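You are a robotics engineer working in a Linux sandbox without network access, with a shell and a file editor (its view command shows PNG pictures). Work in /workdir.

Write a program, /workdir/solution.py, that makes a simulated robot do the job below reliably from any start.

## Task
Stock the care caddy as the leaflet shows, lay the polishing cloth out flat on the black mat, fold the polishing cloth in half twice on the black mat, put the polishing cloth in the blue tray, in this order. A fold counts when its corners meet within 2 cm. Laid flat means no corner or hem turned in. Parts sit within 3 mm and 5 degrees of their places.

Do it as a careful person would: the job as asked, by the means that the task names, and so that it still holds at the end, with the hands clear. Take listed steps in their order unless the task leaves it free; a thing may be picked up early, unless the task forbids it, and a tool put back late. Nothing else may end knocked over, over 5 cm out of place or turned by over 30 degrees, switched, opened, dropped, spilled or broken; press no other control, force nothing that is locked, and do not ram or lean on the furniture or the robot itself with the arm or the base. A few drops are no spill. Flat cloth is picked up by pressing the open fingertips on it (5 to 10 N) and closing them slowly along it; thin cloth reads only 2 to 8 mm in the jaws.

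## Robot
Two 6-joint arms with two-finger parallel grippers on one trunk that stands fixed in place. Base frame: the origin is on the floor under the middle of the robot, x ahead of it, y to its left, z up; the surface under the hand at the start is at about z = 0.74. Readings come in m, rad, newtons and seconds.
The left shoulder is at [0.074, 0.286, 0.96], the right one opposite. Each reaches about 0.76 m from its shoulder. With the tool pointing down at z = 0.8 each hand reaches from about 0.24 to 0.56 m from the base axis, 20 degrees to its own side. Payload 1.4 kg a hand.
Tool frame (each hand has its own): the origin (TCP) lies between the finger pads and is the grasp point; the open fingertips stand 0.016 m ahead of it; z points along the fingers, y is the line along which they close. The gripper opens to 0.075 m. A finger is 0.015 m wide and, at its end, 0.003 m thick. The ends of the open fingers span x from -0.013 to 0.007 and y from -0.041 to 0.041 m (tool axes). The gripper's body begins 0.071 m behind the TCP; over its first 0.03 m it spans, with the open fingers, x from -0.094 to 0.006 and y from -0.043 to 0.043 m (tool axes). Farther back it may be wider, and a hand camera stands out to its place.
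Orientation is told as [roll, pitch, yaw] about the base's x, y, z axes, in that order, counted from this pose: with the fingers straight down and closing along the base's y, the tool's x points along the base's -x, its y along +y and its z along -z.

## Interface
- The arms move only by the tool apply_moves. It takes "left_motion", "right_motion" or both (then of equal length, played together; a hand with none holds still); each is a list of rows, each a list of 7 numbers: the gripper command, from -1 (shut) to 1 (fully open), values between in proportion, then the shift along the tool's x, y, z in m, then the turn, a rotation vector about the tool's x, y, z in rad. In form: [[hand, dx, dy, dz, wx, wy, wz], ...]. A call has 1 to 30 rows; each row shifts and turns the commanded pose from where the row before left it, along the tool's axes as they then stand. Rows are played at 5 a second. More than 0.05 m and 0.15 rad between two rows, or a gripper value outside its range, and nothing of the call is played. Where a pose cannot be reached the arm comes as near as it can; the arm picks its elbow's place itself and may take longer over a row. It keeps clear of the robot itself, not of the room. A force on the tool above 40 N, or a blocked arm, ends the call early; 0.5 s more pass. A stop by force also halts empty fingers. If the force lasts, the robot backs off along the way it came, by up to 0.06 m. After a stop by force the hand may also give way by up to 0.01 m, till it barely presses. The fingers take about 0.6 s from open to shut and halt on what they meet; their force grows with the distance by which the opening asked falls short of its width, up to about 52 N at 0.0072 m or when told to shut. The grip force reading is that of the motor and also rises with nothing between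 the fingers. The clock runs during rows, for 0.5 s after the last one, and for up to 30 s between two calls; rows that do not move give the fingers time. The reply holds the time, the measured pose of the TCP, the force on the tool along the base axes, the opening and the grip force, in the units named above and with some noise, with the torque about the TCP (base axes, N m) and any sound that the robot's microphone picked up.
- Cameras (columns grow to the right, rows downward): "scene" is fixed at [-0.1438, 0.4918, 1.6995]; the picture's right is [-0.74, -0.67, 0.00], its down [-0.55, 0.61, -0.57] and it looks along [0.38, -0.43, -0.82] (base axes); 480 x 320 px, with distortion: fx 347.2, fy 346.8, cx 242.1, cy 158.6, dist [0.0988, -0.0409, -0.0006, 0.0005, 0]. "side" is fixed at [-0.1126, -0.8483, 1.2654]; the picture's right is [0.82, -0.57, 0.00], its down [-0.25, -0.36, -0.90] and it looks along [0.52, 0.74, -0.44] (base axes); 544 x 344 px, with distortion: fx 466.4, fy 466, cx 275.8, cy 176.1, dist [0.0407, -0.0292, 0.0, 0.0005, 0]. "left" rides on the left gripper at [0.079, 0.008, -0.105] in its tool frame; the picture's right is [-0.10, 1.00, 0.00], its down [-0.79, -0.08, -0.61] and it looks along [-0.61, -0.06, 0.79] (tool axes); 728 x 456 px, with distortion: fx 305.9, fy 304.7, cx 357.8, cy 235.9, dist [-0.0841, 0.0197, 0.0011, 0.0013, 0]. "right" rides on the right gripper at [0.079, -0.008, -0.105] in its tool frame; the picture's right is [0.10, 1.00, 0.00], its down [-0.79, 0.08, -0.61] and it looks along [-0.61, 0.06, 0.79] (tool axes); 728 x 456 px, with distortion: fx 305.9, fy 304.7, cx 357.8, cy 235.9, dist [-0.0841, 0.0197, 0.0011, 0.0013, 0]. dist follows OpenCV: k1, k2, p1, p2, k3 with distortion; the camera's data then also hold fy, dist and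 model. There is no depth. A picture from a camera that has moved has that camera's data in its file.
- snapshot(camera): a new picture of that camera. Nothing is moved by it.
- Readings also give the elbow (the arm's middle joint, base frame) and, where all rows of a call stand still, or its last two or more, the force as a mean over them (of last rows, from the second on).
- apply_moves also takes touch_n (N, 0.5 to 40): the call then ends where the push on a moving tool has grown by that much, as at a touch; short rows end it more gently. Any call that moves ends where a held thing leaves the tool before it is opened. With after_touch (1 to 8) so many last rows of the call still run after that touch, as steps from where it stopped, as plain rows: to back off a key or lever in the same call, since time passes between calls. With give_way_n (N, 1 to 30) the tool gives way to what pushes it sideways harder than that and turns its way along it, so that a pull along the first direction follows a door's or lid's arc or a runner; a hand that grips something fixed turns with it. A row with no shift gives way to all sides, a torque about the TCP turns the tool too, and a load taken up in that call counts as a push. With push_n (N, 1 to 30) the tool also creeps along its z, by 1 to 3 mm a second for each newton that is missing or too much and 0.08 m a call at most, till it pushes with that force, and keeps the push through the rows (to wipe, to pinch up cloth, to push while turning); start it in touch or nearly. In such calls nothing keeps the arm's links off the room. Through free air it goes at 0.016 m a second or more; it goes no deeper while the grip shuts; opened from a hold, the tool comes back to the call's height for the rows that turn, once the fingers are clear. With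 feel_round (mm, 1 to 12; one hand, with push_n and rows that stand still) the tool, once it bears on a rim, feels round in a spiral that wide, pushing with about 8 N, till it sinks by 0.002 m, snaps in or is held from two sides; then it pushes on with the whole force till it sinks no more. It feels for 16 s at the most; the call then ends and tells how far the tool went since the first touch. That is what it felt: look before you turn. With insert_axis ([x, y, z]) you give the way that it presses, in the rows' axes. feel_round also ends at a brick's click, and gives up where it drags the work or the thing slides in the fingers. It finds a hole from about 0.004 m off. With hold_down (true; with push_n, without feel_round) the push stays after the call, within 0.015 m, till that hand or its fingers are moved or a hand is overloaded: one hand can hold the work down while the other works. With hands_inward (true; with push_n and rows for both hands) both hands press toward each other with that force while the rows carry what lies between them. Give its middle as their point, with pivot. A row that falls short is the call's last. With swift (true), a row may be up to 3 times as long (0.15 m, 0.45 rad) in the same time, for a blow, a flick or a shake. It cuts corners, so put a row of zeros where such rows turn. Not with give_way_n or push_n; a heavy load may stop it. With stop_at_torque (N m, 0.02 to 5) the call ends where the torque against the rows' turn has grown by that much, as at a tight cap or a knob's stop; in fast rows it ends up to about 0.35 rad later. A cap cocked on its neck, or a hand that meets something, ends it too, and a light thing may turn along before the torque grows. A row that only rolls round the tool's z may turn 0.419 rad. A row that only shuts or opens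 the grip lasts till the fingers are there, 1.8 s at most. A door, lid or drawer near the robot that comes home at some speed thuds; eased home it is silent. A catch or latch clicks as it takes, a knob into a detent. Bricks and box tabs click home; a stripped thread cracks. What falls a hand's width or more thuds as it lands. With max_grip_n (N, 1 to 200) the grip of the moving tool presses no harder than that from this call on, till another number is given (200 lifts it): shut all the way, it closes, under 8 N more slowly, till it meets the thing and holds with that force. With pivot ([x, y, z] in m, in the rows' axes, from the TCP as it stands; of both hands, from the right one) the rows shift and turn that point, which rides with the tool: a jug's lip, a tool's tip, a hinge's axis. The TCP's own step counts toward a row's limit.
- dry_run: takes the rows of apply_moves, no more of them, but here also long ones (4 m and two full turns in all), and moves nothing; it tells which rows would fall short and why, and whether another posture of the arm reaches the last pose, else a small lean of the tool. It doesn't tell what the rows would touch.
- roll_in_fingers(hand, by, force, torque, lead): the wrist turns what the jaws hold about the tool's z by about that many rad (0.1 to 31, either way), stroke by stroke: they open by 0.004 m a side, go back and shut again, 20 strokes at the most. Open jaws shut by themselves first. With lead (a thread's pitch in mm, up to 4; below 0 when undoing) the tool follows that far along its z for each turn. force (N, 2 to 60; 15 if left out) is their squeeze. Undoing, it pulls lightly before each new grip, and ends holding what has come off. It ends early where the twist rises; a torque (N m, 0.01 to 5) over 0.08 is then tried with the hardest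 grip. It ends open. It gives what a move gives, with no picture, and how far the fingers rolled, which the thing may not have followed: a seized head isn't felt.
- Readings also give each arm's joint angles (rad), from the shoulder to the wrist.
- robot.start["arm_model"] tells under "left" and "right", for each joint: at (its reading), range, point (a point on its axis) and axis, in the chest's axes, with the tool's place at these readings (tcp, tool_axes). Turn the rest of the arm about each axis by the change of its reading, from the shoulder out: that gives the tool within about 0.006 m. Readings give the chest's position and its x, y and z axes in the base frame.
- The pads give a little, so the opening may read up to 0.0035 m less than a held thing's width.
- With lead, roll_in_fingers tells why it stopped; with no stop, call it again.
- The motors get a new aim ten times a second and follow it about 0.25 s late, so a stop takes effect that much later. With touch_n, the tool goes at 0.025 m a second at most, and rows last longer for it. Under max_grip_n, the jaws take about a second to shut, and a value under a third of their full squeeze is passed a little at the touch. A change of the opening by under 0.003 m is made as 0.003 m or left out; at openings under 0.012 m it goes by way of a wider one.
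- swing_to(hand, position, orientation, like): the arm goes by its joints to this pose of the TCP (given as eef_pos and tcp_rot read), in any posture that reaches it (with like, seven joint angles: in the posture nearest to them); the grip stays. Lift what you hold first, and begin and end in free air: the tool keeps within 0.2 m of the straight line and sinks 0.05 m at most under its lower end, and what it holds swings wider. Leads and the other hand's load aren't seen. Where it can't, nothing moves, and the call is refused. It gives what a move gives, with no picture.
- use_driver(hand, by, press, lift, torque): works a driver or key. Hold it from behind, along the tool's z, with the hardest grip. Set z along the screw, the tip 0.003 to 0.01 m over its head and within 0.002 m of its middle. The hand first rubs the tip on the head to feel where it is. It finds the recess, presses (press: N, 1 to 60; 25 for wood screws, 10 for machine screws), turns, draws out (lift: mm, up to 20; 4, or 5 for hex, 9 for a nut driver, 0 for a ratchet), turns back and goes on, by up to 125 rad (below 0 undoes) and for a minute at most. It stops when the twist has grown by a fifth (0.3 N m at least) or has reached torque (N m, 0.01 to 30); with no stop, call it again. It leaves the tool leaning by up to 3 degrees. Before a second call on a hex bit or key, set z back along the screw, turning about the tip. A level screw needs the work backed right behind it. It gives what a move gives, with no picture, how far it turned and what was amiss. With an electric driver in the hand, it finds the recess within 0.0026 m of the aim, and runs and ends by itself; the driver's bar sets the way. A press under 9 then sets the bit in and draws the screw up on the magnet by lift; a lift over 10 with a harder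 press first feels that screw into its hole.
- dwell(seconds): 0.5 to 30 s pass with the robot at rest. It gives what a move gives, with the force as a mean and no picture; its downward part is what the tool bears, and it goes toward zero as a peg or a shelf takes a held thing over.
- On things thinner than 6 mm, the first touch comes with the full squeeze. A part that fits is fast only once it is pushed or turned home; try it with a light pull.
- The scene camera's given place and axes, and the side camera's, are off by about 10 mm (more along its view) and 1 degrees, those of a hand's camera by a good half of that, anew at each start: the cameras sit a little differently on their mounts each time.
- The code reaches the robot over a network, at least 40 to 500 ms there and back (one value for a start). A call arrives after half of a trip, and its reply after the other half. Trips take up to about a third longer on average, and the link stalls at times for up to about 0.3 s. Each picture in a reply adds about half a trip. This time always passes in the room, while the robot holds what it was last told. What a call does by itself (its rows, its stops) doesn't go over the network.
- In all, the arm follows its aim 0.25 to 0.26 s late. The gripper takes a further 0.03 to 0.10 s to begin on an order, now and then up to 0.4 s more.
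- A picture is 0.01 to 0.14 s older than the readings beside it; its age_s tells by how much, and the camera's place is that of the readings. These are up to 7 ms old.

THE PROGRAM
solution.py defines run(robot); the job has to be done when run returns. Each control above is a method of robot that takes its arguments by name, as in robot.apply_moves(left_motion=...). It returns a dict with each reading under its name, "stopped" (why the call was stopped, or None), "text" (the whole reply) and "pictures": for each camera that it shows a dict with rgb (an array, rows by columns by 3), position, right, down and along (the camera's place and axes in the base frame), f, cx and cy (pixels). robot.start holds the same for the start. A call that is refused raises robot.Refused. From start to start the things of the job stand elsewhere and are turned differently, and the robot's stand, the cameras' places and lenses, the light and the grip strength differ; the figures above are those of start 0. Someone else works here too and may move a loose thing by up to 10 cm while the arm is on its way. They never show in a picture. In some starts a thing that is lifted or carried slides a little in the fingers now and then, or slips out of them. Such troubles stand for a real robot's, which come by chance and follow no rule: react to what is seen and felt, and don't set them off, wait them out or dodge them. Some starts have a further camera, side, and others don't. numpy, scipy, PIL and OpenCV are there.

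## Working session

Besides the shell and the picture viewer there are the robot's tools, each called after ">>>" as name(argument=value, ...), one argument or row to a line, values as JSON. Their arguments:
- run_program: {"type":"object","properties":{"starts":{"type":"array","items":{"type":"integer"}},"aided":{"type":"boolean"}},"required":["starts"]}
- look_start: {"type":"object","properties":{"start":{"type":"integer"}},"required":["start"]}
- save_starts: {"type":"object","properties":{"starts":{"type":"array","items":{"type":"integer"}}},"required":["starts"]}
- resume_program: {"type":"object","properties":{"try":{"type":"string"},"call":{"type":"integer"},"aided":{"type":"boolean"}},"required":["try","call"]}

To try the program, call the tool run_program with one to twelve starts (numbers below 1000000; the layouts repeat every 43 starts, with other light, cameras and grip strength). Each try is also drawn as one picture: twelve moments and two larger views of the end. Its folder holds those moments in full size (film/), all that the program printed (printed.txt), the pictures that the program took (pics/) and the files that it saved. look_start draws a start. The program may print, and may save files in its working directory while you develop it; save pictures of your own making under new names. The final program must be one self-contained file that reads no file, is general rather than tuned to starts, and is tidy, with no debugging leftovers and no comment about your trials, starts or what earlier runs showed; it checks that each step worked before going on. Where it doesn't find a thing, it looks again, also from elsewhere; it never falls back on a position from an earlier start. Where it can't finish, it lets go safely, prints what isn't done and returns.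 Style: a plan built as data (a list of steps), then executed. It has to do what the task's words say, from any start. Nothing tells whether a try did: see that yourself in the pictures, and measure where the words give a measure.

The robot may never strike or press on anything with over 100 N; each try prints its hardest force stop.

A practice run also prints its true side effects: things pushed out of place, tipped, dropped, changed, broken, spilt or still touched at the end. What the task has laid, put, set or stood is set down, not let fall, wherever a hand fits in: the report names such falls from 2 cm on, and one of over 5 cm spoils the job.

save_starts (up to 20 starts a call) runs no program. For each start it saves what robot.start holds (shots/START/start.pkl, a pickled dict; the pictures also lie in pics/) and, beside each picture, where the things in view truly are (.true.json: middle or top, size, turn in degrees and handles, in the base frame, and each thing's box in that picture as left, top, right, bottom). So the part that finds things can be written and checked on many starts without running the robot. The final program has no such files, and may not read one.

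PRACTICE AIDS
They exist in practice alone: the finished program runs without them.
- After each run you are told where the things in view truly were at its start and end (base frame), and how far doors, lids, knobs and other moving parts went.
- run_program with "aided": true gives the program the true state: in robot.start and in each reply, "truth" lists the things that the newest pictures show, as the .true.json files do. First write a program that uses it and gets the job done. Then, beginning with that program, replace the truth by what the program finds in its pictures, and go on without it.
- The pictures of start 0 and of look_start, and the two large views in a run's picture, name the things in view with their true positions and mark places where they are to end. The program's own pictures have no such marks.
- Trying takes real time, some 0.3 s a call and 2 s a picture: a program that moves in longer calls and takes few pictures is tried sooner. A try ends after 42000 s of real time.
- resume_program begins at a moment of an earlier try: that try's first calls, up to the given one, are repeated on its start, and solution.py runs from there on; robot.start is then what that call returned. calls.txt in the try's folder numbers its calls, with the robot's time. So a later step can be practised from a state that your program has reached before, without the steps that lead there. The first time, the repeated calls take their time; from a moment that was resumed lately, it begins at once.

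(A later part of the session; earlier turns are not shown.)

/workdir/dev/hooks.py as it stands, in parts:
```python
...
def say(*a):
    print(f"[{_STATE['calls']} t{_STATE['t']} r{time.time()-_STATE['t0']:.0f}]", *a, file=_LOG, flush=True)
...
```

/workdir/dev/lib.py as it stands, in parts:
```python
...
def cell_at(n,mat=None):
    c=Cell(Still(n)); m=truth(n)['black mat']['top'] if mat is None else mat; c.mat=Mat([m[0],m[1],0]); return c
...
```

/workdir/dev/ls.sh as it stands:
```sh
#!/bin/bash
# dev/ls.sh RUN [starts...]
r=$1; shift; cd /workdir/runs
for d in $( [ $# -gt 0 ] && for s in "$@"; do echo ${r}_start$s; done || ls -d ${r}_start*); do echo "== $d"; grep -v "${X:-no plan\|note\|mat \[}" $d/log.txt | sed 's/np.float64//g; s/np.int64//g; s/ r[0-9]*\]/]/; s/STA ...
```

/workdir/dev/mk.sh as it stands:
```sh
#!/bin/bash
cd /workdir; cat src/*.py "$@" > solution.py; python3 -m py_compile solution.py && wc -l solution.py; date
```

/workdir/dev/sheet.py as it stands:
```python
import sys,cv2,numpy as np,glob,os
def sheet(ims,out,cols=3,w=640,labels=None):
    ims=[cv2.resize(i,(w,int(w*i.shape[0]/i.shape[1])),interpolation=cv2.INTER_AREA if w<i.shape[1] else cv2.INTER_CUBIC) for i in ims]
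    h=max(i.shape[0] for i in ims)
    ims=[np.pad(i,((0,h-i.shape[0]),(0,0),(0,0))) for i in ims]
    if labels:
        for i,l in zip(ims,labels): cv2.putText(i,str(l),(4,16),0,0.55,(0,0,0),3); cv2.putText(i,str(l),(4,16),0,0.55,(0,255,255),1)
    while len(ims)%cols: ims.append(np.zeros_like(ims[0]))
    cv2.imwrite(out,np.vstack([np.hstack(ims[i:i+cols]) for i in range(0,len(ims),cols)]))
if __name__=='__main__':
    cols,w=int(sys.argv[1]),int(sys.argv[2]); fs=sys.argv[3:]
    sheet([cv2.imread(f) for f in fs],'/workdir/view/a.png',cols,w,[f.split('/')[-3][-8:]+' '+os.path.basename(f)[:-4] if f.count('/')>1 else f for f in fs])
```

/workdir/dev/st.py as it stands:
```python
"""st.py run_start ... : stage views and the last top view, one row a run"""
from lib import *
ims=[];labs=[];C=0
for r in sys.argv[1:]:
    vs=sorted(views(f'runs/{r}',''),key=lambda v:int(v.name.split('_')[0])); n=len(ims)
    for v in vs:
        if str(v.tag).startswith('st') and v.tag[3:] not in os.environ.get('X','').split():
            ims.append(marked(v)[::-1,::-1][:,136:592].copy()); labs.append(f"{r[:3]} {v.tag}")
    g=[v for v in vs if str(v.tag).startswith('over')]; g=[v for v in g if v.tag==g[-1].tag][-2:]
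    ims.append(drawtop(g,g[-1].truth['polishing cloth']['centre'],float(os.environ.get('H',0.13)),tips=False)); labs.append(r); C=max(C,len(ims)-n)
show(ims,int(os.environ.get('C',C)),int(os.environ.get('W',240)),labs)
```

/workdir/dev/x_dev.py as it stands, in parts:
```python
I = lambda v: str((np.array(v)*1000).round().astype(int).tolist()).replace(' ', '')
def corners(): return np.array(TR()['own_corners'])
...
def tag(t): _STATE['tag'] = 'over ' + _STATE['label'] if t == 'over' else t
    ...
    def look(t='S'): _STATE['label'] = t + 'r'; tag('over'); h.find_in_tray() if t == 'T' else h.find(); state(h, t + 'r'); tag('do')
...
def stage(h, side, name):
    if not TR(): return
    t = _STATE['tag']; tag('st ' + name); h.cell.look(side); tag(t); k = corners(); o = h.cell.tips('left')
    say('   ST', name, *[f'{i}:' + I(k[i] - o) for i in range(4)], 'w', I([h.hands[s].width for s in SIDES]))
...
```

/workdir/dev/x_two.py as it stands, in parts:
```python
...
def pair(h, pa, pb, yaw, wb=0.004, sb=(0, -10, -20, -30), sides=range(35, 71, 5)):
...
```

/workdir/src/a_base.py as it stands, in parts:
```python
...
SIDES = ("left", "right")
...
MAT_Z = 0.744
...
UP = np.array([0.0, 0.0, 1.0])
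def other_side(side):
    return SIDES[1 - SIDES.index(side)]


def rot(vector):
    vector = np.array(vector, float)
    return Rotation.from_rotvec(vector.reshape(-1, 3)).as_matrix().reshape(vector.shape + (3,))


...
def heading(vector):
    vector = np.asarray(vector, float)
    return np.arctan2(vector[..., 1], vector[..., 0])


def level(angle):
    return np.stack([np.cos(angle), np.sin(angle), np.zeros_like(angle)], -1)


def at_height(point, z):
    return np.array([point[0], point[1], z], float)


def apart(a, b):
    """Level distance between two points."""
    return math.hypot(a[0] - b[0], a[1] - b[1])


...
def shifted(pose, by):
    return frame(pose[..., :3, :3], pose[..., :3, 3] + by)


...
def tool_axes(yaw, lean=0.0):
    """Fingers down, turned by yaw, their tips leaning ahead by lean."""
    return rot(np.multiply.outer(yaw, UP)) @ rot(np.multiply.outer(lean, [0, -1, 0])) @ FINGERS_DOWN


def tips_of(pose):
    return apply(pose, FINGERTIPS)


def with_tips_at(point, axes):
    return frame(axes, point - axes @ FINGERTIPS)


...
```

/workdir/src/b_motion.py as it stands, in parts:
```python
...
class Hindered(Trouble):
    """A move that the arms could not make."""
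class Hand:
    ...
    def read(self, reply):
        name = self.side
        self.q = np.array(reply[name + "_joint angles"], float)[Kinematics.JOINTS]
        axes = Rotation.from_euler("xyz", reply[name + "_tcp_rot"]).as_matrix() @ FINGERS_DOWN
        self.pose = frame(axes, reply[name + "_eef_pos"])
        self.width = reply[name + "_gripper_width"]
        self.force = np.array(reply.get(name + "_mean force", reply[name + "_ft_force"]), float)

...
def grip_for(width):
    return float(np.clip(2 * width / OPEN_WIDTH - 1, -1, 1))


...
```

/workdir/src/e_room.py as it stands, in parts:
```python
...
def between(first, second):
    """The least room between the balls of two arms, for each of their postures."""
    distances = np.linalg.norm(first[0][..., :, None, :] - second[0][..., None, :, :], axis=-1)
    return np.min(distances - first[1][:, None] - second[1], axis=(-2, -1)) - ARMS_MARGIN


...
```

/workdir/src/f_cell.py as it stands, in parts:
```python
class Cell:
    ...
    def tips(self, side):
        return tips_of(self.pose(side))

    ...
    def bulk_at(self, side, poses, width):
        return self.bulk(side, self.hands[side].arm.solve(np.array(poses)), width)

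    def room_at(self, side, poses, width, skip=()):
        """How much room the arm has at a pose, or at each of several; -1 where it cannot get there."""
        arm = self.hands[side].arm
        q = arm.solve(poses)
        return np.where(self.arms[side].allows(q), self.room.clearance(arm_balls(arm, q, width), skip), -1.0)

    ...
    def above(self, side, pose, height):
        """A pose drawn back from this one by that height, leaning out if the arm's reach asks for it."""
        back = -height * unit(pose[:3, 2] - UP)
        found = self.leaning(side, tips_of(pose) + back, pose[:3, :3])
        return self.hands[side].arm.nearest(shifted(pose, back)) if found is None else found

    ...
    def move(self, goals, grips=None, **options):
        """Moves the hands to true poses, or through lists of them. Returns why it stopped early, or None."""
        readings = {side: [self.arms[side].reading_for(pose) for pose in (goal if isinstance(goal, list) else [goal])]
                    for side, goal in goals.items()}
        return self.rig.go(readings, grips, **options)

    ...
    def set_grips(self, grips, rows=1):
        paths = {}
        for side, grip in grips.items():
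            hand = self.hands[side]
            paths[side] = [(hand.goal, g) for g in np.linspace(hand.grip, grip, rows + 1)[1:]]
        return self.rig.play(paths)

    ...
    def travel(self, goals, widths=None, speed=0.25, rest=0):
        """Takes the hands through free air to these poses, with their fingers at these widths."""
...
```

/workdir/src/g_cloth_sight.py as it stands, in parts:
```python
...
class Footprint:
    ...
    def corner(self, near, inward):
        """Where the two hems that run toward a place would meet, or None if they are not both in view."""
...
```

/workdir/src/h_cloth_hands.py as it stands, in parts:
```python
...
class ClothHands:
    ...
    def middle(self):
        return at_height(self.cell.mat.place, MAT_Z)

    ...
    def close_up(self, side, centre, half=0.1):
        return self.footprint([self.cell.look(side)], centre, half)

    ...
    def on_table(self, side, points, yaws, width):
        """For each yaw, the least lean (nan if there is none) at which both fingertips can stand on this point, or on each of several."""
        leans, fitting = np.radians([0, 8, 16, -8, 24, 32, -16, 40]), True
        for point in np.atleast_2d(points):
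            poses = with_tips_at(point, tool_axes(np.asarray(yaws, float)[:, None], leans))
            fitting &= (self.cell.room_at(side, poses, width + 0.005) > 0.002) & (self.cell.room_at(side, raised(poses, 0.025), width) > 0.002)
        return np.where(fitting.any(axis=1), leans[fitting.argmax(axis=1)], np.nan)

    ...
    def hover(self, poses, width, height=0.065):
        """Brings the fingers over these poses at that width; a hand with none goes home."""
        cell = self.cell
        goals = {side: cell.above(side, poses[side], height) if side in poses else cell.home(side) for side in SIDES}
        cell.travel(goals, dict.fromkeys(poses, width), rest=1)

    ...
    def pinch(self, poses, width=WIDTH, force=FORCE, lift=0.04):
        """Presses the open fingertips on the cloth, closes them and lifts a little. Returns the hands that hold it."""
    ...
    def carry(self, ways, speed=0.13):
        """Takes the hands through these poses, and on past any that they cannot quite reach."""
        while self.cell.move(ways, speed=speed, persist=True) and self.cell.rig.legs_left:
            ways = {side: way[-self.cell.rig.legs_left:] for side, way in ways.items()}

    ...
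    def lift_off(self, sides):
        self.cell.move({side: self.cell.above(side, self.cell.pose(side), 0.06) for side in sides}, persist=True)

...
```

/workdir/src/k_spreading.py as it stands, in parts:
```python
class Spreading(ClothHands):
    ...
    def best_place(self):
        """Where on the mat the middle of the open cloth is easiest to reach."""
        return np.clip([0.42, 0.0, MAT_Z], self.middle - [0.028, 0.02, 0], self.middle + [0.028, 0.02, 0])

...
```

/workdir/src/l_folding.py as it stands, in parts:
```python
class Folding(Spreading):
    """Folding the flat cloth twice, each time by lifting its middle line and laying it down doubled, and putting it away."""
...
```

```bash
cd /workdir && cat > dev/x_s.py <<'EOF'
def slanted(h, side, point, yaw, width, want=0.0, roll=0.0, rolls=(0, -10, 10, -20, 20, -30, 30), skip=()):
    """poses with the tips at a point closing across yaw, sorted by how far they lean; roll>0 tips the top of the hand outward"""
    sign = h.hands[side].sign
    g = np.array(list(itertools.product(range(-25, 61, 5), rolls)), float); r = np.radians(g + [0, roll])
    poses = with_tips_at(point, rot(yaw*UP) @ rot(np.outer(-sign*r[:, 1], [1, 0, 0])) @ tool_axes(0*r[:, 0], r[:, 0]))
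    ok = h.cell.room_at(side, poses, width) > 0.003
    cost = (g[:, 0] - want)**2 + 3*g[:, 1]**2
    return [(cost[i], poses[i], (int(g[i, 0]), int(g[i, 1] + roll))) for i in np.argsort(cost) if ok[i]]
def duo(h, points, yaws, width, **k):
    c = h.cell; found = [[(cost, p, c.bulk_at(s, [p], width), n) for cost, p, n in slanted(h, s, points[s], yaws[s], width, **k)[:14]] for s in SIDES]
    for l, r in sorted(itertools.product(*found), key=lambda pair: pair[0][0] + pair[1][0]):
        if between(l[2], r[2]).min() > 0.008: _STATE.setdefault('pairs', []).append((l[3], r[3])); return dict(left=l[1], right=r[1])
    raise Hindered(f'no pair {[I(p) for p in points.values()]} {[len(f) for f in found]}')
def pairs(): return ' '.join('%d,%d/%d,%d' % (*a, *b) for a, b in _STATE.pop('pairs', []))
def f1_plan(h, far, way, middle, yaw, half=0.1245, W=0.045):
    near = other_side(far); sg = {far: 1, near: -1}
    both = lambda p, y, w, half=half, **k: duo(h, {s: p + sg[s]*half*level(y) for s in SIDES}, dict.fromkeys(SIDES, y), w, **k)
    first = both(middle, yaw, W + 0.005, rolls=(0,))
    end = np.array([np.clip(0.43, h.middle[0] - 0.033, h.middle[0] + 0.035), np.clip(0.07*way, h.middle[1] + min(0.04*way, 0.15*way), h.middle[1] + max(0.04*way, 0.15*way)), MAT_Z])
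    st = [(middle + [(end[0] - middle[0])*s, 0, z], yaw*(1 - s)) for z, s in ((0.07, 0.3), (0.13, 0.7), (0.18, 1))] + [(end + [0, -way*b, z], 0.0) for b, z in h.FIRST_LAYING]
    return [first] + [both(p, y, 0.01, half + 0.003) for p, y in st]
EOF
cat > dev/t_f.py <<'EOF'
from lib import *
_STATE={}
exec(open('/workdir/dev/x_s.py').read()); I=lambda v: str((np.array(v)*1000).round().astype(int).tolist())
for mat in [(0.353,-0.12),(0.353,0.0),(0.353,0.13),(0.403,-0.12),(0.403,0.08),(0.453,-0.12),(0.453,0.03),(0.503,-0.02),(0.503,0.08)]:
  c=cell_at(0,mat); h=Folding(c)
  for far in SIDES:
    for way in (1,):
        try: f1_plan(h,far,way,h.best_place(),0.0); print(mat,far[0],way,pairs())
        except Hindered as e: print(mat,far[0],way,pairs(),e)
EOF
time ./py dev/t_f.py
```

```text
(0.353, -0.12) l 1  no pair ['[506, -100, 744]', '[256, -100, 744]'] [3, 4]
(0.353, -0.12) r 1  no pair ['[256, -100, 744]', '[506, -100, 744]'] [3, 9]
(0.353, 0.0) l 1  no pair ['[506, 0, 744]', '[256, 0, 744]'] [7, 4]
(0.353, 0.0) r 1  no pair ['[256, 0, 744]', '[506, 0, 744]'] [4, 7]
(0.353, 0.13) l 1  no pair ['[506, 110, 744]', '[256, 110, 744]'] [10, 3]
(0.353, 0.13) r 1  no pair ['[256, 110, 744]', '[506, 110, 744]'] [4, 3]
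(0.403, -0.12) l 1  no pair ['[544, -100, 744]', '[296, -100, 744]'] [1, 7]
(0.403, -0.12) r 1  no pair ['[296, -100, 744]', '[544, -100, 744]'] [5, 8]
(0.403, 0.08) l 1  no pair ['[544, 60, 744]', '[296, 60, 744]'] [7, 7]
(0.403, 0.08) r 1  no pair ['[296, 60, 744]', '[544, 60, 744]'] [7, 3]
(0.453, -0.12) l 1  no pair ['[550, -100, 744]', '[300, -100, 744]'] [1, 7]
(0.453, -0.12) r 1  no pair ['[300, -100, 744]', '[550, -100, 744]'] [4, 7]
(0.453, 0.03) l 1  no pair ['[550, 10, 744]', '[300, 10, 744]'] [5, 7]
(0.453, 0.03) r 1  no pair ['[300, 10, 744]', '[550, 10, 744]'] [7, 5]
(0.503, -0.02) l 1 35,0/25,0 30,10/15,0 35,10/15,0 40,10/15,0 50,30/10,10 45,30/10,0 45,20/15,0 40,10/15,0 30,10/15,0 25,10/15,0 25,10/15,0 25,10/15,0
(0.503, -0.02) r 1 25,0/35,0 15,0/30,10 15,0/35,10 15,0/40,10 15,10/30,10 15,10/25,10 15,10/25,10 15,10/30,0 15,0/30,10 15,0/35,10 15,0/40,10 15,0/40,10
(0.503, 0.08) l 1 30,0/25,0 30,0/15,10 30,10/15,10 35,10/15,10 45,20/15,0 40,20/10,0 45,10/15,0 35,10/15,0 25,10/15,0 25,0/15,10 25,0/15,10 25,0/15,10
(0.503, 0.08) r 1 25,0/45,0 15,0/40,10 15,0/45,10 10,0/40,20 15,10/30,10 15,10/30,0 15,10/30,0 15,0/30,10 15,0/40,10 15,0/45,10 15,0/40,20 15,0/45,20
real	0m6.982s
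user	0m5.840s
sys	0m1.354s
```

```bash
cd /workdir && cat > dev/t_f.py <<'EOF'
from lib import *
_STATE={}
exec(open('/workdir/dev/x_s.py').read()); I=lambda v: str((np.array(v)*1000).round().astype(int).tolist())
for mat in [(0.353,-0.12),(0.353,0.0),(0.353,0.13),(0.403,-0.12),(0.403,0.08),(0.453,-0.12),(0.453,0.03),(0.503,-0.02),(0.503,0.08)]:
  c=cell_at(0,mat); h=Folding(c); m=h.best_place()
  for far in SIDES:
    near=other_side(far); out=[]
    for af in (0,10,20,30,40):
      for an in (0,10,20,30,40,50,60):
        try: duo(h,{far:m+[0.1245,0,0],near:m-[0.1245,0,0]},{far:-c.hands[far].sign*math.radians(af),near:-c.hands[near].sign*math.radians(an)},0.05,rolls=(0,)); out.append(f'{af}/{an}:{pairs().replace(",0","")}'); break
        except Hindered as e: pass
    print(mat,far[0],*out)
EOF
time ./py dev/t_f.py
```

```text
(0.353, -0.12) l 20/60:40/10 30/60:30/10 40/50:30/0
(0.353, -0.12) r 0/60:10/15 10/60:10/15 20/60:10/15 30/60:10/15 40/60:10/15
(0.353, 0.0) l 0/60:15/10 10/60:15/5 20/60:15/5 30/60:15/5 40/60:15/5
(0.353, 0.0) r 0/60:10/15 10/60:5/15 20/60:5/15 30/60:5/15 40/60:5/15
(0.353, 0.13) l 0/60:15/10 10/60:15/10 20/60:15/10 30/60:15/10 40/60:15/10
(0.353, 0.13) r 20/60:10/40 30/60:10/30 40/50:0/30
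(0.403, -0.12) l 0/50:45/25 10/40:40/15 20/30:40/10 30/0:35/5 40/0:35/0
(0.403, -0.12) r 0/40:20/15 10/40:20/15 20/40:15/20 30/30:10/20 40/30:10/20
(0.403, 0.08) l 0/40:15/20 10/40:15/15 20/40:15/15 30/30:20/10 40/0:25/5
(0.403, 0.08) r 0/50:25/35 10/40:20/30 20/30:10/35 30/0:5/35 40/0:0/30
(0.453, -0.12) l 0/40:45/25 10/30:40/15 20/20:40/10 30/0:35/5 40/0:35/0
(0.453, -0.12) r 0/40:20/15 10/40:20/15 20/30:15/20 30/20:10/25 40/20:10/20
(0.453, 0.03) l 0/40:25/25 10/30:40/15 20/20:20/10 30/20:20/10 40/0:25/5
(0.453, 0.03) r 0/40:25/25 10/30:15/40 20/20:10/35 30/20:10/25 40/0:5/25
(0.503, -0.02) l 0/0:35/25 10/0:35/20 20/0:35/15 30/0:30/15 40/0:35/10
(0.503, -0.02) r 0/0:25/35 10/0:20/35 20/0:15/35 30/0:15/30 40/0:10/35
(0.503, 0.08) l 0/0:30/25 10/0:30/20 20/0:30/20 30/0:30/20 40/0:30/15
(0.503, 0.08) r 0/0:25/45 10/0:20/45 20/0:15/40 30/0:10/40 40/0:5/40
real	0m10.484s
user	0m9.472s
sys	0m1.344s
```

```bash
cd /workdir && cat >> dev/x_s.py <<'EOF'
def tilted(h, side, point, yaw, width, most=62, level_only=False):
    """poses with the tips at a point, tilted from fingers-down at this yaw, least tilt first"""
    g = np.array([(t, d) for t in range(0, most, 5) for d in ((0, 180) if level_only else range(0, 360, 20)) if t or not d], float); r = np.radians(g)
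    poses = with_tips_at(point, rot(r[:, :1]*level(yaw + r[:, 1] - math.pi/2)) @ tool_axes(yaw))
    ok = h.cell.room_at(side, poses, width) > 0.003
    return g[ok], poses[ok]
def duo2(h, points, yaws, widths, weights=(1, 1), level_only=(False, False), margin=0.008):
    c = h.cell; (gl, pl), (gr, pr) = [tilted(h, s, points[s], yaws[s], widths[s], level_only=lo) for s, lo in zip(SIDES, level_only)]
    if len(gl) and len(gr):
        bl, br = c.bulk_at('left', pl, widths['left']), c.bulk_at('right', pr, widths['right'])
        cost = weights[0]*gl[:, None, 0]**2 + weights[1]*gr[None, :, 0]**2; order = np.argsort(cost, axis=None)
        for k in range(0, len(order), 200):
            i, j = np.unravel_index(order[k:k + 200], cost.shape)
            ok = between((bl[0][:, i], bl[1]), (br[0][:, j], br[1])).min(0) > margin
            if ok.any():
                i, j = i[ok][0], j[ok][0]; _STATE.setdefault('pairs', []).append((gl[i], gr[j])); return dict(left=pl[i], right=pr[j])
    raise Hindered(f'no pair {[I(p) for p in points.values()]} {len(gl)} {len(gr)}')
EOF
cat > dev/t_f.py <<'EOF'
from lib import *
_STATE={}
exec(open('/workdir/dev/x_s.py').read()); I=lambda v: str((np.array(v)*1000).round().astype(int).tolist())
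c=cell_at(0,(0.45,0)); h=Folding(c); R=math.radians
for far,end in (('left',-1),('left',1)):
 print(far,'end',end)
 for x in (0.31,0.37):
  for y in ((-0.22,-0.13,-0.03) if end<0 else (0.03,0.13,0.22)):
    near=other_side(far); P={far:np.array([x+0.125,y,MAT_Z]),near:np.array([x+0.015,y,MAT_Z])}; out=[]
    for yf,yn in ((-45,45),(-45,0),(-45,90),(-90,45),(-90,90),(0,0)) if end<0 else ((45,-45),(45,0),(45,90),(-135,90),(-135,135),(-90,90),(0,0)):
      for lo in ((1,1),(0,1)):
        try: duo2(h,P,{far:R(yf),near:R(yn)},{far:0.06 if lo[0] else 0.005,near:0.045},level_only=lo); out.append(f'{yf}/{yn}{"s" if lo[0] else "q"}:{pairs()}'); break
        except Hindered as e: pass
    print(x,y,*out)
EOF
time ./py dev/t_f.py
```

```text
left end -1
0.31 -0.22 -45/45q:45,320/30,0 -45/90q:45,320/35,0 -90/45s:45,0/45,0
0.31 -0.13 -45/45q:30,320/35,0 -45/0q:45,300/20,0 -45/90q:45,300/5,0 -90/45s:40,0/45,0 -90/90q:40,340/5,0
0.31 -0.03 -45/45s:5,0/40,0 -45/0q:30,300/20,0 -45/90q:25,300/25,0 -90/45s:40,0/45,0 -90/90q:40,340/5,0
0.37 -0.22 0/0q:60,280/35,0
0.37 -0.13 -45/45q:35,340/40,0 -45/0q:35,340/40,0 -45/90q:45,320/35,0 -90/45s:40,0/45,0 0/0q:60,280/30,0
0.37 -0.03 -45/45s:15,0/45,0 -45/0q:25,320/30,0 -45/90q:35,320/40,0 -90/45s:40,0/45,0 0/0q:50,260/30,0
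left end 1
0.31 0.03 45/-45s:35,180/35,180 45/0s:35,180/20,0 45/90s:20,180/5,0 -135/135s:40,0/0,0 -90/90q:20,300/25,0
0.31 0.13 45/-45s:35,180/35,180 45/0s:35,180/20,0 45/90s:25,180/10,0 -90/90q:25,320/20,0 0/0q:60,280/15,0
0.31 0.22 45/90s:30,180/25,0 -90/90q:25,320/25,0
0.37 0.03 45/0q:20,200/40,0 -135/135q:35,20/35,180 -90/90q:40,340/10,0 0/0q:50,260/30,0
0.37 0.13 45/0s:15,180/40,0 -90/90q:25,320/30,0 0/0q:50,260/25,0
0.37 0.22 -90/90q:20,300/35,0
real	0m9.081s
user	0m8.024s
sys	0m1.175s
```

```bash
cd /workdir && cat >> dev/x_s.py <<'EOF'
def nose(h, side, corner, inward, yaw, W, depth, F, pose=None, lift=0.02):
    cell = h.cell; point = at_height(corner + depth*inward, MAT_Z)
    if pose is None:
        pose = with_tips_at(point, tool_axes(yaw, h.on_table(side, point, [yaw], W)[0])); h.hover({side: pose}, W, 0.07)
    else: cell.travel({side: cell.above(side, pose, 0.07)}, {side: W}, rest=1)
    tag('st over ' + side[0]); cloth = h.close_up(side, corner); seen = cloth.corner(corner, inward); k0 = corners(); i = np.argsort(np.linalg.norm(k0 - corner, axis=1))[:2]
    if seen is not None: pose = shifted(pose, (seen + depth*inward - tips_of(pose))*[1, 1, 0])
    h.pinch({side: pose}, W, F, lift); k = corners(); o = cell.tips(side); B = np.array([inward, np.cross(UP, inward), UP])
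    say('   nose', side[0], 'seen', None if seen is None else I(seen - corner), 'before', *[I(B @ (k0[j] - tips_of(pose))) for j in i], 'held', *[I(B @ (k[j] - o)) for j in i], f'w {h.hands[side].width*1000:.1f}')
    return pose, i
def s1(h, W=62, depth=22, F=7.0, yn=90, drag=40, high=125, stop=0, over=0, op=30):
    cell, quad = h.cell, h.quad; R = math.radians; W /= 1000; depth /= 1000
    pl, top = nose(h, 'left', quad.corners[1], quad.inwards[1], heading(-quad.inwards[1]), W, depth, F)
    yaws = dict(left=heading(-quad.inwards[1]), right=quad.yaw + R(yn)); near = at_height(quad.corners[0] + depth*quad.inwards[0], MAT_Z); far = tips_of(pl)
    both = duo2(h, dict(left=far + 0.025*UP, right=near), yaws, dict(left=0.005, right=0.045), level_only=(0, 1), margin=0.012); say('  ', pairs())
    cell.move({'left': both['left']}, speed=0.08, persist=True); stage(h, 'left', 'tilt')
    pr, _ = nose(h, 'right', quad.corners[0], quad.inwards[0], None, 0.045, depth, F, both['right'])
    if stop == 1: return
    near = tips_of(pr); half = apart(far, near)/2; mid = (far + near)/2; yaw = heading(far - near); bottom = [j for j in range(4) if j not in top]
    def at(p, y=0.0): return duo2(h, dict(left=p + half*level(y), right=p - half*level(y)), {s: v + y - yaw for s, v in yaws.items()}, dict.fromkeys(SIDES, 0.005), margin=0.012)
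    def go(ps): h.carry({s: [p[s] for p in ps] for s in SIDES}); say('  ', pairs())
    yh = np.clip(-0.1, h.middle[1] - 0.17, h.middle[1] - 0.05); top0 = np.array([mid[0], yh, MAT_Z])
    go([at(mid + s*(top0 - mid) + z*UP, yaw*(1 - s)) for s, z in ((0.3, 0.08), (0.7, 0.18), (1, 0.29))]); stage(h, 'right', 'hang')
    go([at(top0 + [0, y/1000, z/1000]) for y, z in ((5, 255), (20, 235), (60, 200), (150, high + 10), (150 + drag, high))]); stage(h, 'right', 'half')
    if stop == 2: return
    def target():
        k = corners(); return at_height(k[bottom].mean(0) + rot(-yaw*UP) @ (depth*quad.inwards[1]) - half*level(0) + [0, -over/1000, 0], MAT_Z)
    go([at(target() + [0, y/1000, z/1000]) for y, z in ((125, high), (85, 95), (45, 58))]); stage(h, 'right', 'back')
    go([at(target() + [0, y/1000, z/1000]) for y, z in ((15, 28), (0, 14))]); stage(h, 'right', 'placed')
    cell.set_grips(dict.fromkeys(SIDES, grip_for(op/1000)), 4); stage(h, 'right', 'open'); h.lift_off(SIDES)
EOF
sed -i '/^110 /d;/^111 /d' dev/resume.txt; cat >> dev/resume.txt <<'EOF'
110 107_start10 106 look('F');s1(h);look('G')
111 104_start31 171 look('F');s1(h,yn=45);look('G')
EOF
dev/mk.sh dev/hooks.py dev/x_dev.py dev/x_s.py
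```

```text
2920 solution.py
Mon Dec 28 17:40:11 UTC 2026
```

>>> resume_program(
  try="107_start10",
  call=106,
  aided=true,
)

```text
start 10: the program ran to its end; ended at 186 s after 17 calls; force stops 0; side effects: none; picture: runs/110_start10/film.png
truly, at the start (base frame, m): floor oil bottle middle [0.415, -0.574, 0.79], turned 154.0 degrees; beeswax jar middle [0.33, -0.544, 0.76], turned 46.0 degrees; felt buffer middle [0.315, -0.364, 0.764], turned -82.0 degrees; light stain pot middle [0.391, -0.47, 0.763], turned 41.0 degrees; dark stain pot middle [0.294, -0.432, 0.763], turned -51.0 degrees; polishing cloth middle [0.607, 0.242, 0.761], its own corners [[0.564, 0.253, 0.741], [0.574, 0.16, 0.741], [0.548, 0.187, 0.785], [0.707, 0.316, 0.741]], 24% lying open; black mat top [0.453, -0.12, 0.744], turned -90.0 degrees; tray top [0.402, 0.21, 0.744], turned -79.0 degrees; blue tray middle [0.402, 0.21, 0.75], turned -79.0 degrees; yellow lead middle [0.331, -0.76, 0.743]; yellow plug middle [0.43, -0.73, 0.747], turned -90.0 degrees; care caddy middle [0.523, -0.445, 0.753], turned -90.0 degrees; yellow plug middle [0.43, -0.79, 0.747], turned -90.0 degrees
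truly, at the end (base frame, m): floor oil bottle middle [0.415, -0.574, 0.79], turned 154.0 degrees; beeswax jar middle [0.33, -0.544, 0.76], turned 46.0 degrees; felt buffer middle [0.315, -0.364, 0.764], turned -82.0 degrees; light stain pot middle [0.391, -0.47, 0.763], turned 41.0 degrees; dark stain pot middle [0.294, -0.432, 0.763], turned -51.0 degrees; polishing cloth middle [0.362, -0.094, 0.747], its own corners [[0.427, 0.048, 0.75], [0.43, -0.232, 0.745], [0.428, -0.233, 0.745], [0.424, 0.049, 0.745]], 50% lying open; black mat top [0.453, -0.12, 0.744], turned -90.0 degrees; tray top [0.402, 0.21, 0.744], turned -79.0 degrees; blue tray middle [0.402, 0.21, 0.75], turned -79.0 degrees; care caddy middle [0.523, -0.445, 0.753], turned -90.0 degrees
```

```bash
cd /workdir && dev/ls.sh 110 && ./py dev/st.py 110_start10
```

```text
== 110_start10
[109] Fr open 0.5 area 0.0421 sides [143,286,144,296] fill 0.981 dent 2 yaw 1 box [145,296] mat 1 MEET {21:3,30:5}
[120]    nose l seen [3,-16,0] before [-8,-14,1] [-10,-16,3] held [4,-15,-10] [2,-15,-10] w 0.0
[120] ERROR File "solution.py", line 2815, in first_step | File "solution.py", line 2905, in s1 | File "solution.py", line 2890, in duo2
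[123] Gr open 0.5 area 0.0419 sides [145,283,143,295] fill 0.971 dent 3 yaw 1 box [146,295] mat 1 MEET {21:2,30:5}
[123] END
```

View /workdir/view/a.png

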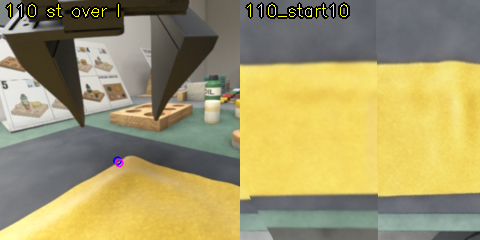

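```bash
cd /workdir && cat dev/vv.py | head -20; sed -n '/^def marked/,/^def /p;/^def drawtop/,/^def /p' dev/lib.py; tail -12 runs/110_start10/calls.log | cut -c1-110; ./py dev/vv.py 110_start10:105:118
```

```text
"""vv.py run_start:call[:to] ... : full views, upright"""
from lib import *
ims=[];labs=[]
for a in sys.argv[1:]:
    r,*n=a.split(':'); lo=int(n[0]); hi=int(n[-1])
    for f in sorted(glob.glob(f'runs/{r}/views/*.pkl'),key=lambda f:int(os.path.basename(f).split('_')[0])):
        if lo<=int(os.path.basename(f).split('_')[0])<=hi:
            v=load_view(f)
            if not str(v.tag).startswith(os.environ.get('T','')): continue
            im=marked(v) if v.truth.get('polishing cloth') else v.rgb[...,::-1].copy()
            if os.environ.get('HID'): im[v.hidden]//=2
            ims.append(im[::-1,::-1].copy()); labs.append(f"{r[4:]} {v.name} {v.tag}")
show(ims,int(os.environ.get('C',3)),int(os.environ.get('W',560)),labs)
def marked(v):
    im=v.rgb[...,::-1].copy(); c=v.truth.get('polishing cloth')
    if c:
        for i,p in enumerate(v.project(np.array(c['own_corners']))):
            if np.isfinite(p).all() and abs(p).max()<3000: cv2.circle(im,tuple(np.round(p).astype(int)),7,[(0,0,255),(255,0,0),(255,0,255),(255,255,0)][i],2)
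    return im
def ortho(vs,centre,half=0.27,z=MAT_Z+0.003,step=0.001):
def drawtop(vs,centre,half=0.27,z=MAT_Z+0.003,tips=True):
    im,g=ortho(vs,centre,half,z); P=lambda p:(int(round((p[1]-g[0,0,1])/.001)),int(round((p[0]-g[0,0,0])/.001)))
    f=Footprint(vs,centre,half,z)
    if tips:
        for t in f.tips(): cv2.line(im,P(t.point),P(t.point-0.015*t.inward),(0,0,255),2)
    for i,p in enumerate(vs[0].truth['polishing cloth']['own_corners']): cv2.circle(im,P(p),6,[(0,0,255),(255,0,0),(255,0,255),(255,255,0)][i],2)
    return im[::-1,::-1].copy()
def show(ims,cols=3,w=640,labels=None): sheet(ims,'/workdir/view/a.png',cols,w,labels)
107 164.4 go l tips [388,85,317] aim [-1,3,5] F [-0.5,0.6,-0.5] w 74.5 tilt 107 | r tips [388,-333,316] aim [0
110 169.4 go l tips [395,-208,68] aim [-4,292,255] F [0.1,0.1,1.1] w 62.5 tilt -2 | r tips [268,-542,234] aim 
112 171.3 go l tips [415,-239,10] aim [-24,32,46] F [-0.9,0.9,0.7] w 62.5 tilt -5 | r tips [268,-542,234] aim 
113 172.1 trim l tips [416,-243,10] aim [-1,7,-9] F [-1.0,2.7,0.7] w 62.5 tilt 0 | r tips [268,-542,234] aim [
114 172.9 trim l tips [416,-244,11] aim [-2,0,-4] F [1.7,-2.4,1.3] w 62.4 tilt -4 | r tips [268,-542,234] aim 
115 173.8 trim l tips [416,-244,11] aim [-1,-1,3] F [1.4,-1.9,1.4] w 62.4 tilt -6 | r tips [268,-542,234] aim 
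116 175.0 go l tips [416,-244,10] aim [-2,1,2] F [-2.1,3.9,6.2] w 62.2 tilt -6 | r tips [268,-542,234] aim [-1
117 176.0 go l tips [416,-244,10] aim [-4,4,-19] F [-3.0,4.5,3.3] w 62.4 tilt -6 | r tips [268,-542,234] aim [
118 177.1 go l tips [416,-244,10] aim [-2,0,-14] F [-2.3,4.8,7.1] w 62.2 tilt -1 | r tips [268,-542,234] aim [
119 179.7 pinch l tips [419,-250,9] aim [-4,5,-21] F [-2.0,3.4,5.3] w 0.0 tilt -8 | r tips [268,-542,234] aim 
120 180.8 go l tips [409,-237,11] aim [6,-7,-23] F [1.9,-3.6,-0.7] w 0.0 tilt -4 | r tips [268,-542,234] aim [
121 185.2 go l tips [385,88,309] aim [18,-320,-289] F [1.0,-0.9,1.2] w 74.8 tilt 109 | r tips [390,-334,317] a
```

View /workdir/view/a.png

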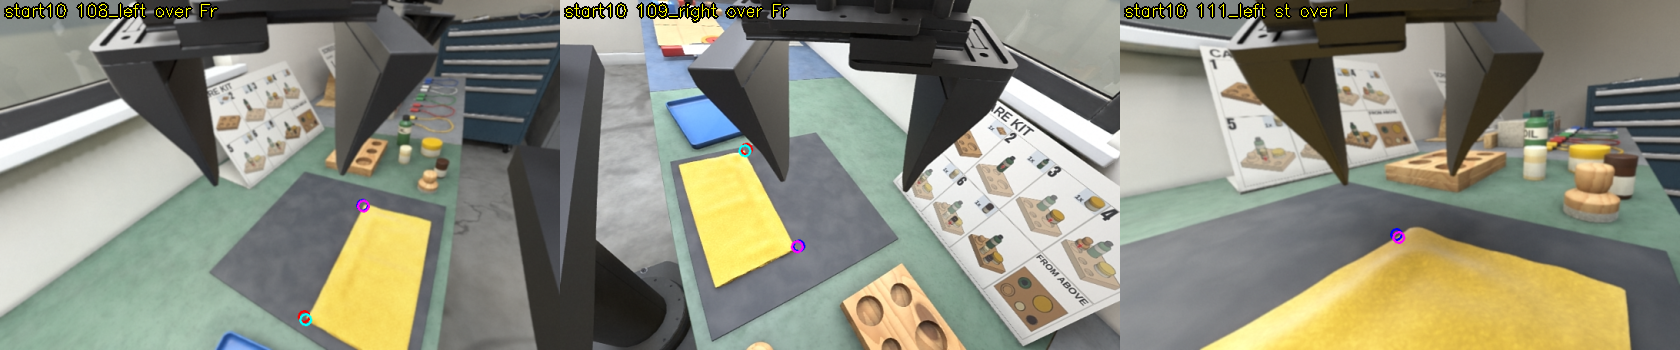

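```bash
cd /workdir && python3 - <<'EOF'
s=open('dev/x_s.py').read(); s=s[:s.index('def nose(')]
s+='''def nose(h, side, corner, inward, yaw, W, depth, F, pose=None, lift=0.02):
    cell = h.cell; point = at_height(corner + depth*inward, MAT_Z)
    if pose is None:
        pose = with_tips_at(point, tool_axes(yaw, h.on_table(side, point, [yaw], W)[0])); h.hover({side: pose}, W, 0.07)
    else: cell.travel({side: cell.above(side, pose, 0.07)}, {side: W}, rest=1)
    k0 = corners(); i = np.argsort(np.linalg.norm(k0 - corner, axis=1))[:2]; isk = np.linalg.norm(k0[i[0]] - corner) < 0.04
    seen = k0[i].mean(0) if isk else corner
    pose = shifted(pose, (seen + depth*inward - tips_of(pose))*[1, 1, 0])
    h.pinch({side: pose}, W, F, lift); tag('st got ' + side[0]); cell.look(side); k = corners(); o = cell.tips(side); B = np.array([inward, np.cross(UP, inward), UP])
    say('   nose', side[0], 'lean', round(math.degrees(math.acos(-pose[2, 2]))), *(['before', *[I(B @ (k0[j] - tips_of(pose))) for j in i], 'held', *[I(B @ (k[j] - o)) for j in i]] if isk else []), f'w {h.hands[side].width*1000:.1f}')
    return pose, i
def s1(h, e=-1, W=62, depth=22, F=7.0, yn=90, drag=40, high=125, stop=0, over=0, op=30, Wn=45):
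    cell, quad = h.cell, h.quad; R = math.radians; W /= 1000; depth /= 1000; Wn /= 1000
    A, B = ('left', 'right') if e < 0 else ('right', 'left'); a, b = (1, 0) if e < 0 else (2, 3); out = np.array([0, e, 0.0])
    pl, top = nose(h, A, quad.corners[a], quad.inwards[a], heading(-quad.inwards[a]), W, depth, F)
    yaws = {A: heading(-quad.inwards[a]), B: quad.yaw - e*R(yn)}; near = at_height(quad.corners[b] + depth*quad.inwards[b], MAT_Z); far = tips_of(pl)
    both = duo2(h, {A: far + 0.025*UP, B: near}, yaws, {A: 0.005, B: Wn}, level_only=(e > 0, e < 0), margin=0.012); say('  ', pairs())
    cell.move({A: both[A]}, speed=0.08, persist=True)
    pr, _ = nose(h, B, quad.corners[b], quad.inwards[b], None, Wn, depth, F, both[B])
    if stop == 1: return
    near = tips_of(pr); half = apart(far, near)/2; mid = (far + near)/2; yaw = heading(far - near); bottom = [j for j in range(4) if j not in top]
    def at(p, y=0.0): return duo2(h, {A: p + half*level(y), B: p - half*level(y)}, {s: v + y - yaw for s, v in yaws.items()}, dict.fromkeys(SIDES, 0.005), margin=0.012)
    def go(ps): h.carry({s: [p[s] for p in ps] for s in SIDES}); say('  ', pairs())
    def off(y, z): return -y/1000*out + z/1000*UP
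    yh = e*np.clip(0.1, e*h.middle[1] + 0.05, e*h.middle[1] + 0.17); top0 = np.array([mid[0], yh, MAT_Z])
    go([at(mid + s*(top0 - mid) + z*UP, yaw*(1 - s)) for s, z in ((0.3, 0.08), (0.7, 0.18), (1, 0.29))]); stage(h, B, 'hang')
    go([at(top0 + off(y, z)) for y, z in ((5, 255), (20, 235), (60, 200), (150, high + 10), (150 + drag, high))]); stage(h, B, 'half')
    if stop == 2: return
    def target():
        k = corners(); return at_height(k[bottom].mean(0) + rot(-yaw*UP) @ (depth*quad.inwards[a]) - half*level(0) + over/1000*out, MAT_Z)
    go([at(target() + off(y, z)) for y, z in ((125, high), (85, 95), (45, 58))]); stage(h, B, 'back')
    go([at(target() + off(y, z)) for y, z in ((15, 28), (0, 14))]); stage(h, B, 'placed')
    cell.set_grips(dict.fromkeys(SIDES, grip_for(op/1000)), 4); h.lift_off(SIDES)
'''
open('dev/x_s.py','w').write(s)
EOF
sed -i '/^111 /d' dev/resume.txt; cat >> dev/resume.txt <<'EOF'
111 107_start10 106 look('F');s1(h,1);look('G')
112 104_start31 171 look('F');s1(h,-1,yn=45);look('G')
EOF
dev/mk.sh dev/hooks.py dev/x_dev.py dev/x_s.py
```

```text
2923 solution.py
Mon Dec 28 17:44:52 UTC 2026
```

>>> resume_program(
  try="107_start10",
  call=106,
  aided=true,
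)

```text
start 10: the program ran to its end; ended at 228 s after 42 calls; force stops 0; side effects: none; picture: runs/111_start10/film.png
truly, at the start (base frame, m): floor oil bottle middle [0.415, -0.574, 0.79], turned 154.0 degrees; beeswax jar middle [0.33, -0.544, 0.76], turned 46.0 degrees; felt buffer middle [0.315, -0.364, 0.764], turned -82.0 degrees; light stain pot middle [0.391, -0.47, 0.763], turned 41.0 degrees; dark stain pot middle [0.294, -0.432, 0.763], turned -51.0 degrees; polishing cloth middle [0.607, 0.242, 0.761], its own corners [[0.564, 0.253, 0.741], [0.574, 0.16, 0.741], [0.548, 0.187, 0.785], [0.707, 0.316, 0.741]], 24% lying open; black mat top [0.453, -0.12, 0.744], turned -90.0 degrees; tray top [0.402, 0.21, 0.744], turned -79.0 degrees; blue tray middle [0.402, 0.21, 0.75], turned -79.0 degrees; yellow lead middle [0.331, -0.76, 0.743]; yellow plug middle [0.43, -0.73, 0.747], turned -90.0 degrees; care caddy middle [0.523, -0.445, 0.753], turned -90.0 degrees; yellow plug middle [0.43, -0.79, 0.747], turned -90.0 degrees
truly, at the end (base frame, m): floor oil bottle middle [0.415, -0.574, 0.79], turned 154.0 degrees; beeswax jar middle [0.33, -0.544, 0.76], turned 46.0 degrees; felt buffer middle [0.315, -0.364, 0.764], turned -82.0 degrees; light stain pot middle [0.391, -0.47, 0.763], turned 41.0 degrees; dark stain pot middle [0.294, -0.432, 0.763], turned -51.0 degrees; polishing cloth middle [0.42, -0.083, 0.754], its own corners [[0.471, -0.008, 0.754], [0.478, -0.011, 0.745], [0.465, 0.003, 0.747], [0.465, -0.016, 0.748]], 25% lying open; black mat top [0.453, -0.12, 0.744], turned -90.0 degrees; tray top [0.402, 0.21, 0.744], turned -79.0 degrees; blue tray middle [0.402, 0.21, 0.75], turned -79.0 degrees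; care caddy middle [0.523, -0.445, 0.753], turned -90.0 degrees
```

>>> resume_program(
  try="104_start31",
  call=171,
  aided=true,
)

```text
start 31: the program ran to its end; ended at 355 s after 40 calls; force stops 0; side effects: none; picture: runs/112_start31/film.png
truly, at the start (base frame, m): floor oil bottle middle [0.402, -0.193, 0.79], turned 108.0 degrees; beeswax jar middle [0.538, -0.387, 0.76], turned -135.0 degrees; felt buffer middle [0.457, -0.274, 0.764], turned -87.0 degrees; light stain pot middle [0.346, -0.372, 0.763], turned 152.0 degrees; dark stain pot middle [0.325, -0.162, 0.763], turned -75.0 degrees; polishing cloth middle [0.611, 0.411, 0.758], its own corners [[0.573, 0.403, 0.741], [0.624, 0.319, 0.741], [0.551, 0.38, 0.741], [0.675, 0.527, 0.744]], 23% lying open; black mat top [0.503, 0.08, 0.744], turned -90.0 degrees; tray top [0.447, 0.4, 0.744], turned -96.0 degrees; yellow lead middle [0.381, -0.56, 0.743]; yellow plug middle [0.48, -0.53, 0.747], turned -90.0 degrees; yellow plug middle [0.48, -0.59, 0.747], turned -90.0 degrees; blue tray middle [0.447, 0.4, 0.75], turned -96.0 degrees; red plug middle [0.48, -0.674, 0.747], turned -90.0 degrees; gypsum cube middle [0.573, -0.598, 0.775], turned -90.0 degrees; care caddy middle [0.573, -0.245, 0.753], turned -90.0 degrees; cement cube middle [0.573, -0.676, 0.775], turned -90.0 degrees
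truly, at the end (base frame, m): floor oil bottle middle [0.402, -0.193, 0.79], turned 108.0 degrees; beeswax jar middle [0.538, -0.387, 0.76], turned -135.0 degrees; felt buffer middle [0.457, -0.274, 0.764], turned -87.0 degrees; light stain pot middle [0.346, -0.372, 0.763], turned 152.0 degrees; dark stain pot middle [0.325, -0.162, 0.763], turned -75.0 degrees; polishing cloth middle [0.411, 0.014, 0.749], its own corners [[0.48, -0.059, 0.747], [0.455, -0.073, 0.745], [0.47, -0.048, 0.748], [0.47, -0.044, 0.748]], 28% lying open; black mat top [0.503, 0.08, 0.744], turned -90.0 degrees; tray top [0.447, 0.4, 0.744], turned -96.0 degrees; blue tray middle [0.447, 0.4, 0.75], turned -96.0 degrees; care caddy middle [0.573, -0.245, 0.753], turned -90.0 degrees; leaflet middle [0.792, -0.157, 0.873], turned -99.0 degrees
```

```bash
cd /workdir && dev/ls.sh 111; dev/ls.sh 112; ./py dev/st.py 111_start10 112_start31
```

```text
== 111_start10
[109] Fr open 0.5 area 0.0422 sides [143,286,144,297] fill 0.981 dent 2 yaw 1 box [145,296] mat 1 MEET {21:3,30:5}
[120]    nose r lean 0 before [-21,-1,1] [-23,1,6] held [-46,5,20] [-50,5,28] w 2.7
[120]    20,0/30,80
[132]    nose l lean 20 w 0.0
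[133]    30,60/15,60 20,20/30,60 30,40/30,20
[134]    ST hang 0:[133,11,3] 1:[183,11,-242] 2:[185,19,-249] 3:[130,11,-7] w [0,2]
[137]    25,20/30,40 25,40/30,40 25,60/25,60 25,40/20,80 30,40/15,60
[138]    ST half 0:[131,20,-5] 1:[179,139,-129] 2:[169,154,-129] 3:[126,18,-14] w [0,3]
[140]    25,20/25,60 30,40/15,80 20,20/25,80
[141]    ST back 0:[138,-1,11] 1:[131,74,-71] 2:[118,86,-70] 3:[131,-2,3] w [0,3]
[142]    30,60/10,80 30,60/15,60
[143]    ST placed 0:[131,17,2] 1:[138,18,-10] 2:[124,31,-7] 3:[126,15,-7] w [0,3]
[148] Gr open 0.25 area 0.0192 sides [150,147,133,129] fill 0.895 dent 7 yaw 6 box [149,144] mat 1 at [[1,0,6],[8,-3,-3],[-5,11,-1],[-5,-8,0]] MEET {10:11,20:14,21:19,30:11,31:14,32:19}
[148] END
== 112_start31
[174] Fr open 0.51 area 0.0416 sides [144,288,142,288] fill 0.975 dent 2 yaw 2 box [146,293] mat 0 MEET {10:3,32:2}
[185]    nose l lean 16 before [-22,1,1] [-22,-1,3] held [-17,-9,-1] [-12,-9,1] w 2.4
[185]    30,300/25,0
[197]    nose r lean 25 w 1.7
[198]    25,320/30,320 30,340/35,320 45,340/35,0
[199]    ST hang 0:[5,3,-260] 1:[-7,8,-266] 2:[18,-6,5] 3:[14,-1,6] w [2,2]
[200]    40,340/35,320 35,340/35,340 25,340/35,340 15,300/30,0 10,300/30,0
[201]    ST half 0:[31,-147,-120] 1:[11,-160,-123] 2:[16,-7,-6] 3:[13,-4,-1] w [2,2]
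[202]    10,300/30,0 10,300/30,0 20,300/25,340
[203]    ST back 0:[25,-58,-61] 1:[5,-69,-64] 2:[18,-5,-4] 3:[15,-1,0] w [2,2]
[204]    15,320/30,340 15,320/30,340
[205]    ST placed 0:[30,-15,-17] 1:[8,-28,-19] 2:[18,-4,-4] 3:[15,-1,0] w [2,2]
[211] Gr open 0.28 area 0.0221 sides [150,153,145,145] fill 0.927 dent 9 yaw -5 box [155,154] mat 1 at [[11,-3,0],[-14,-17,-2],[1,8,1],[1,12,1]] MEET {10:28,20:14,21:29,30:18,31:32,32:4}
[211] END
```

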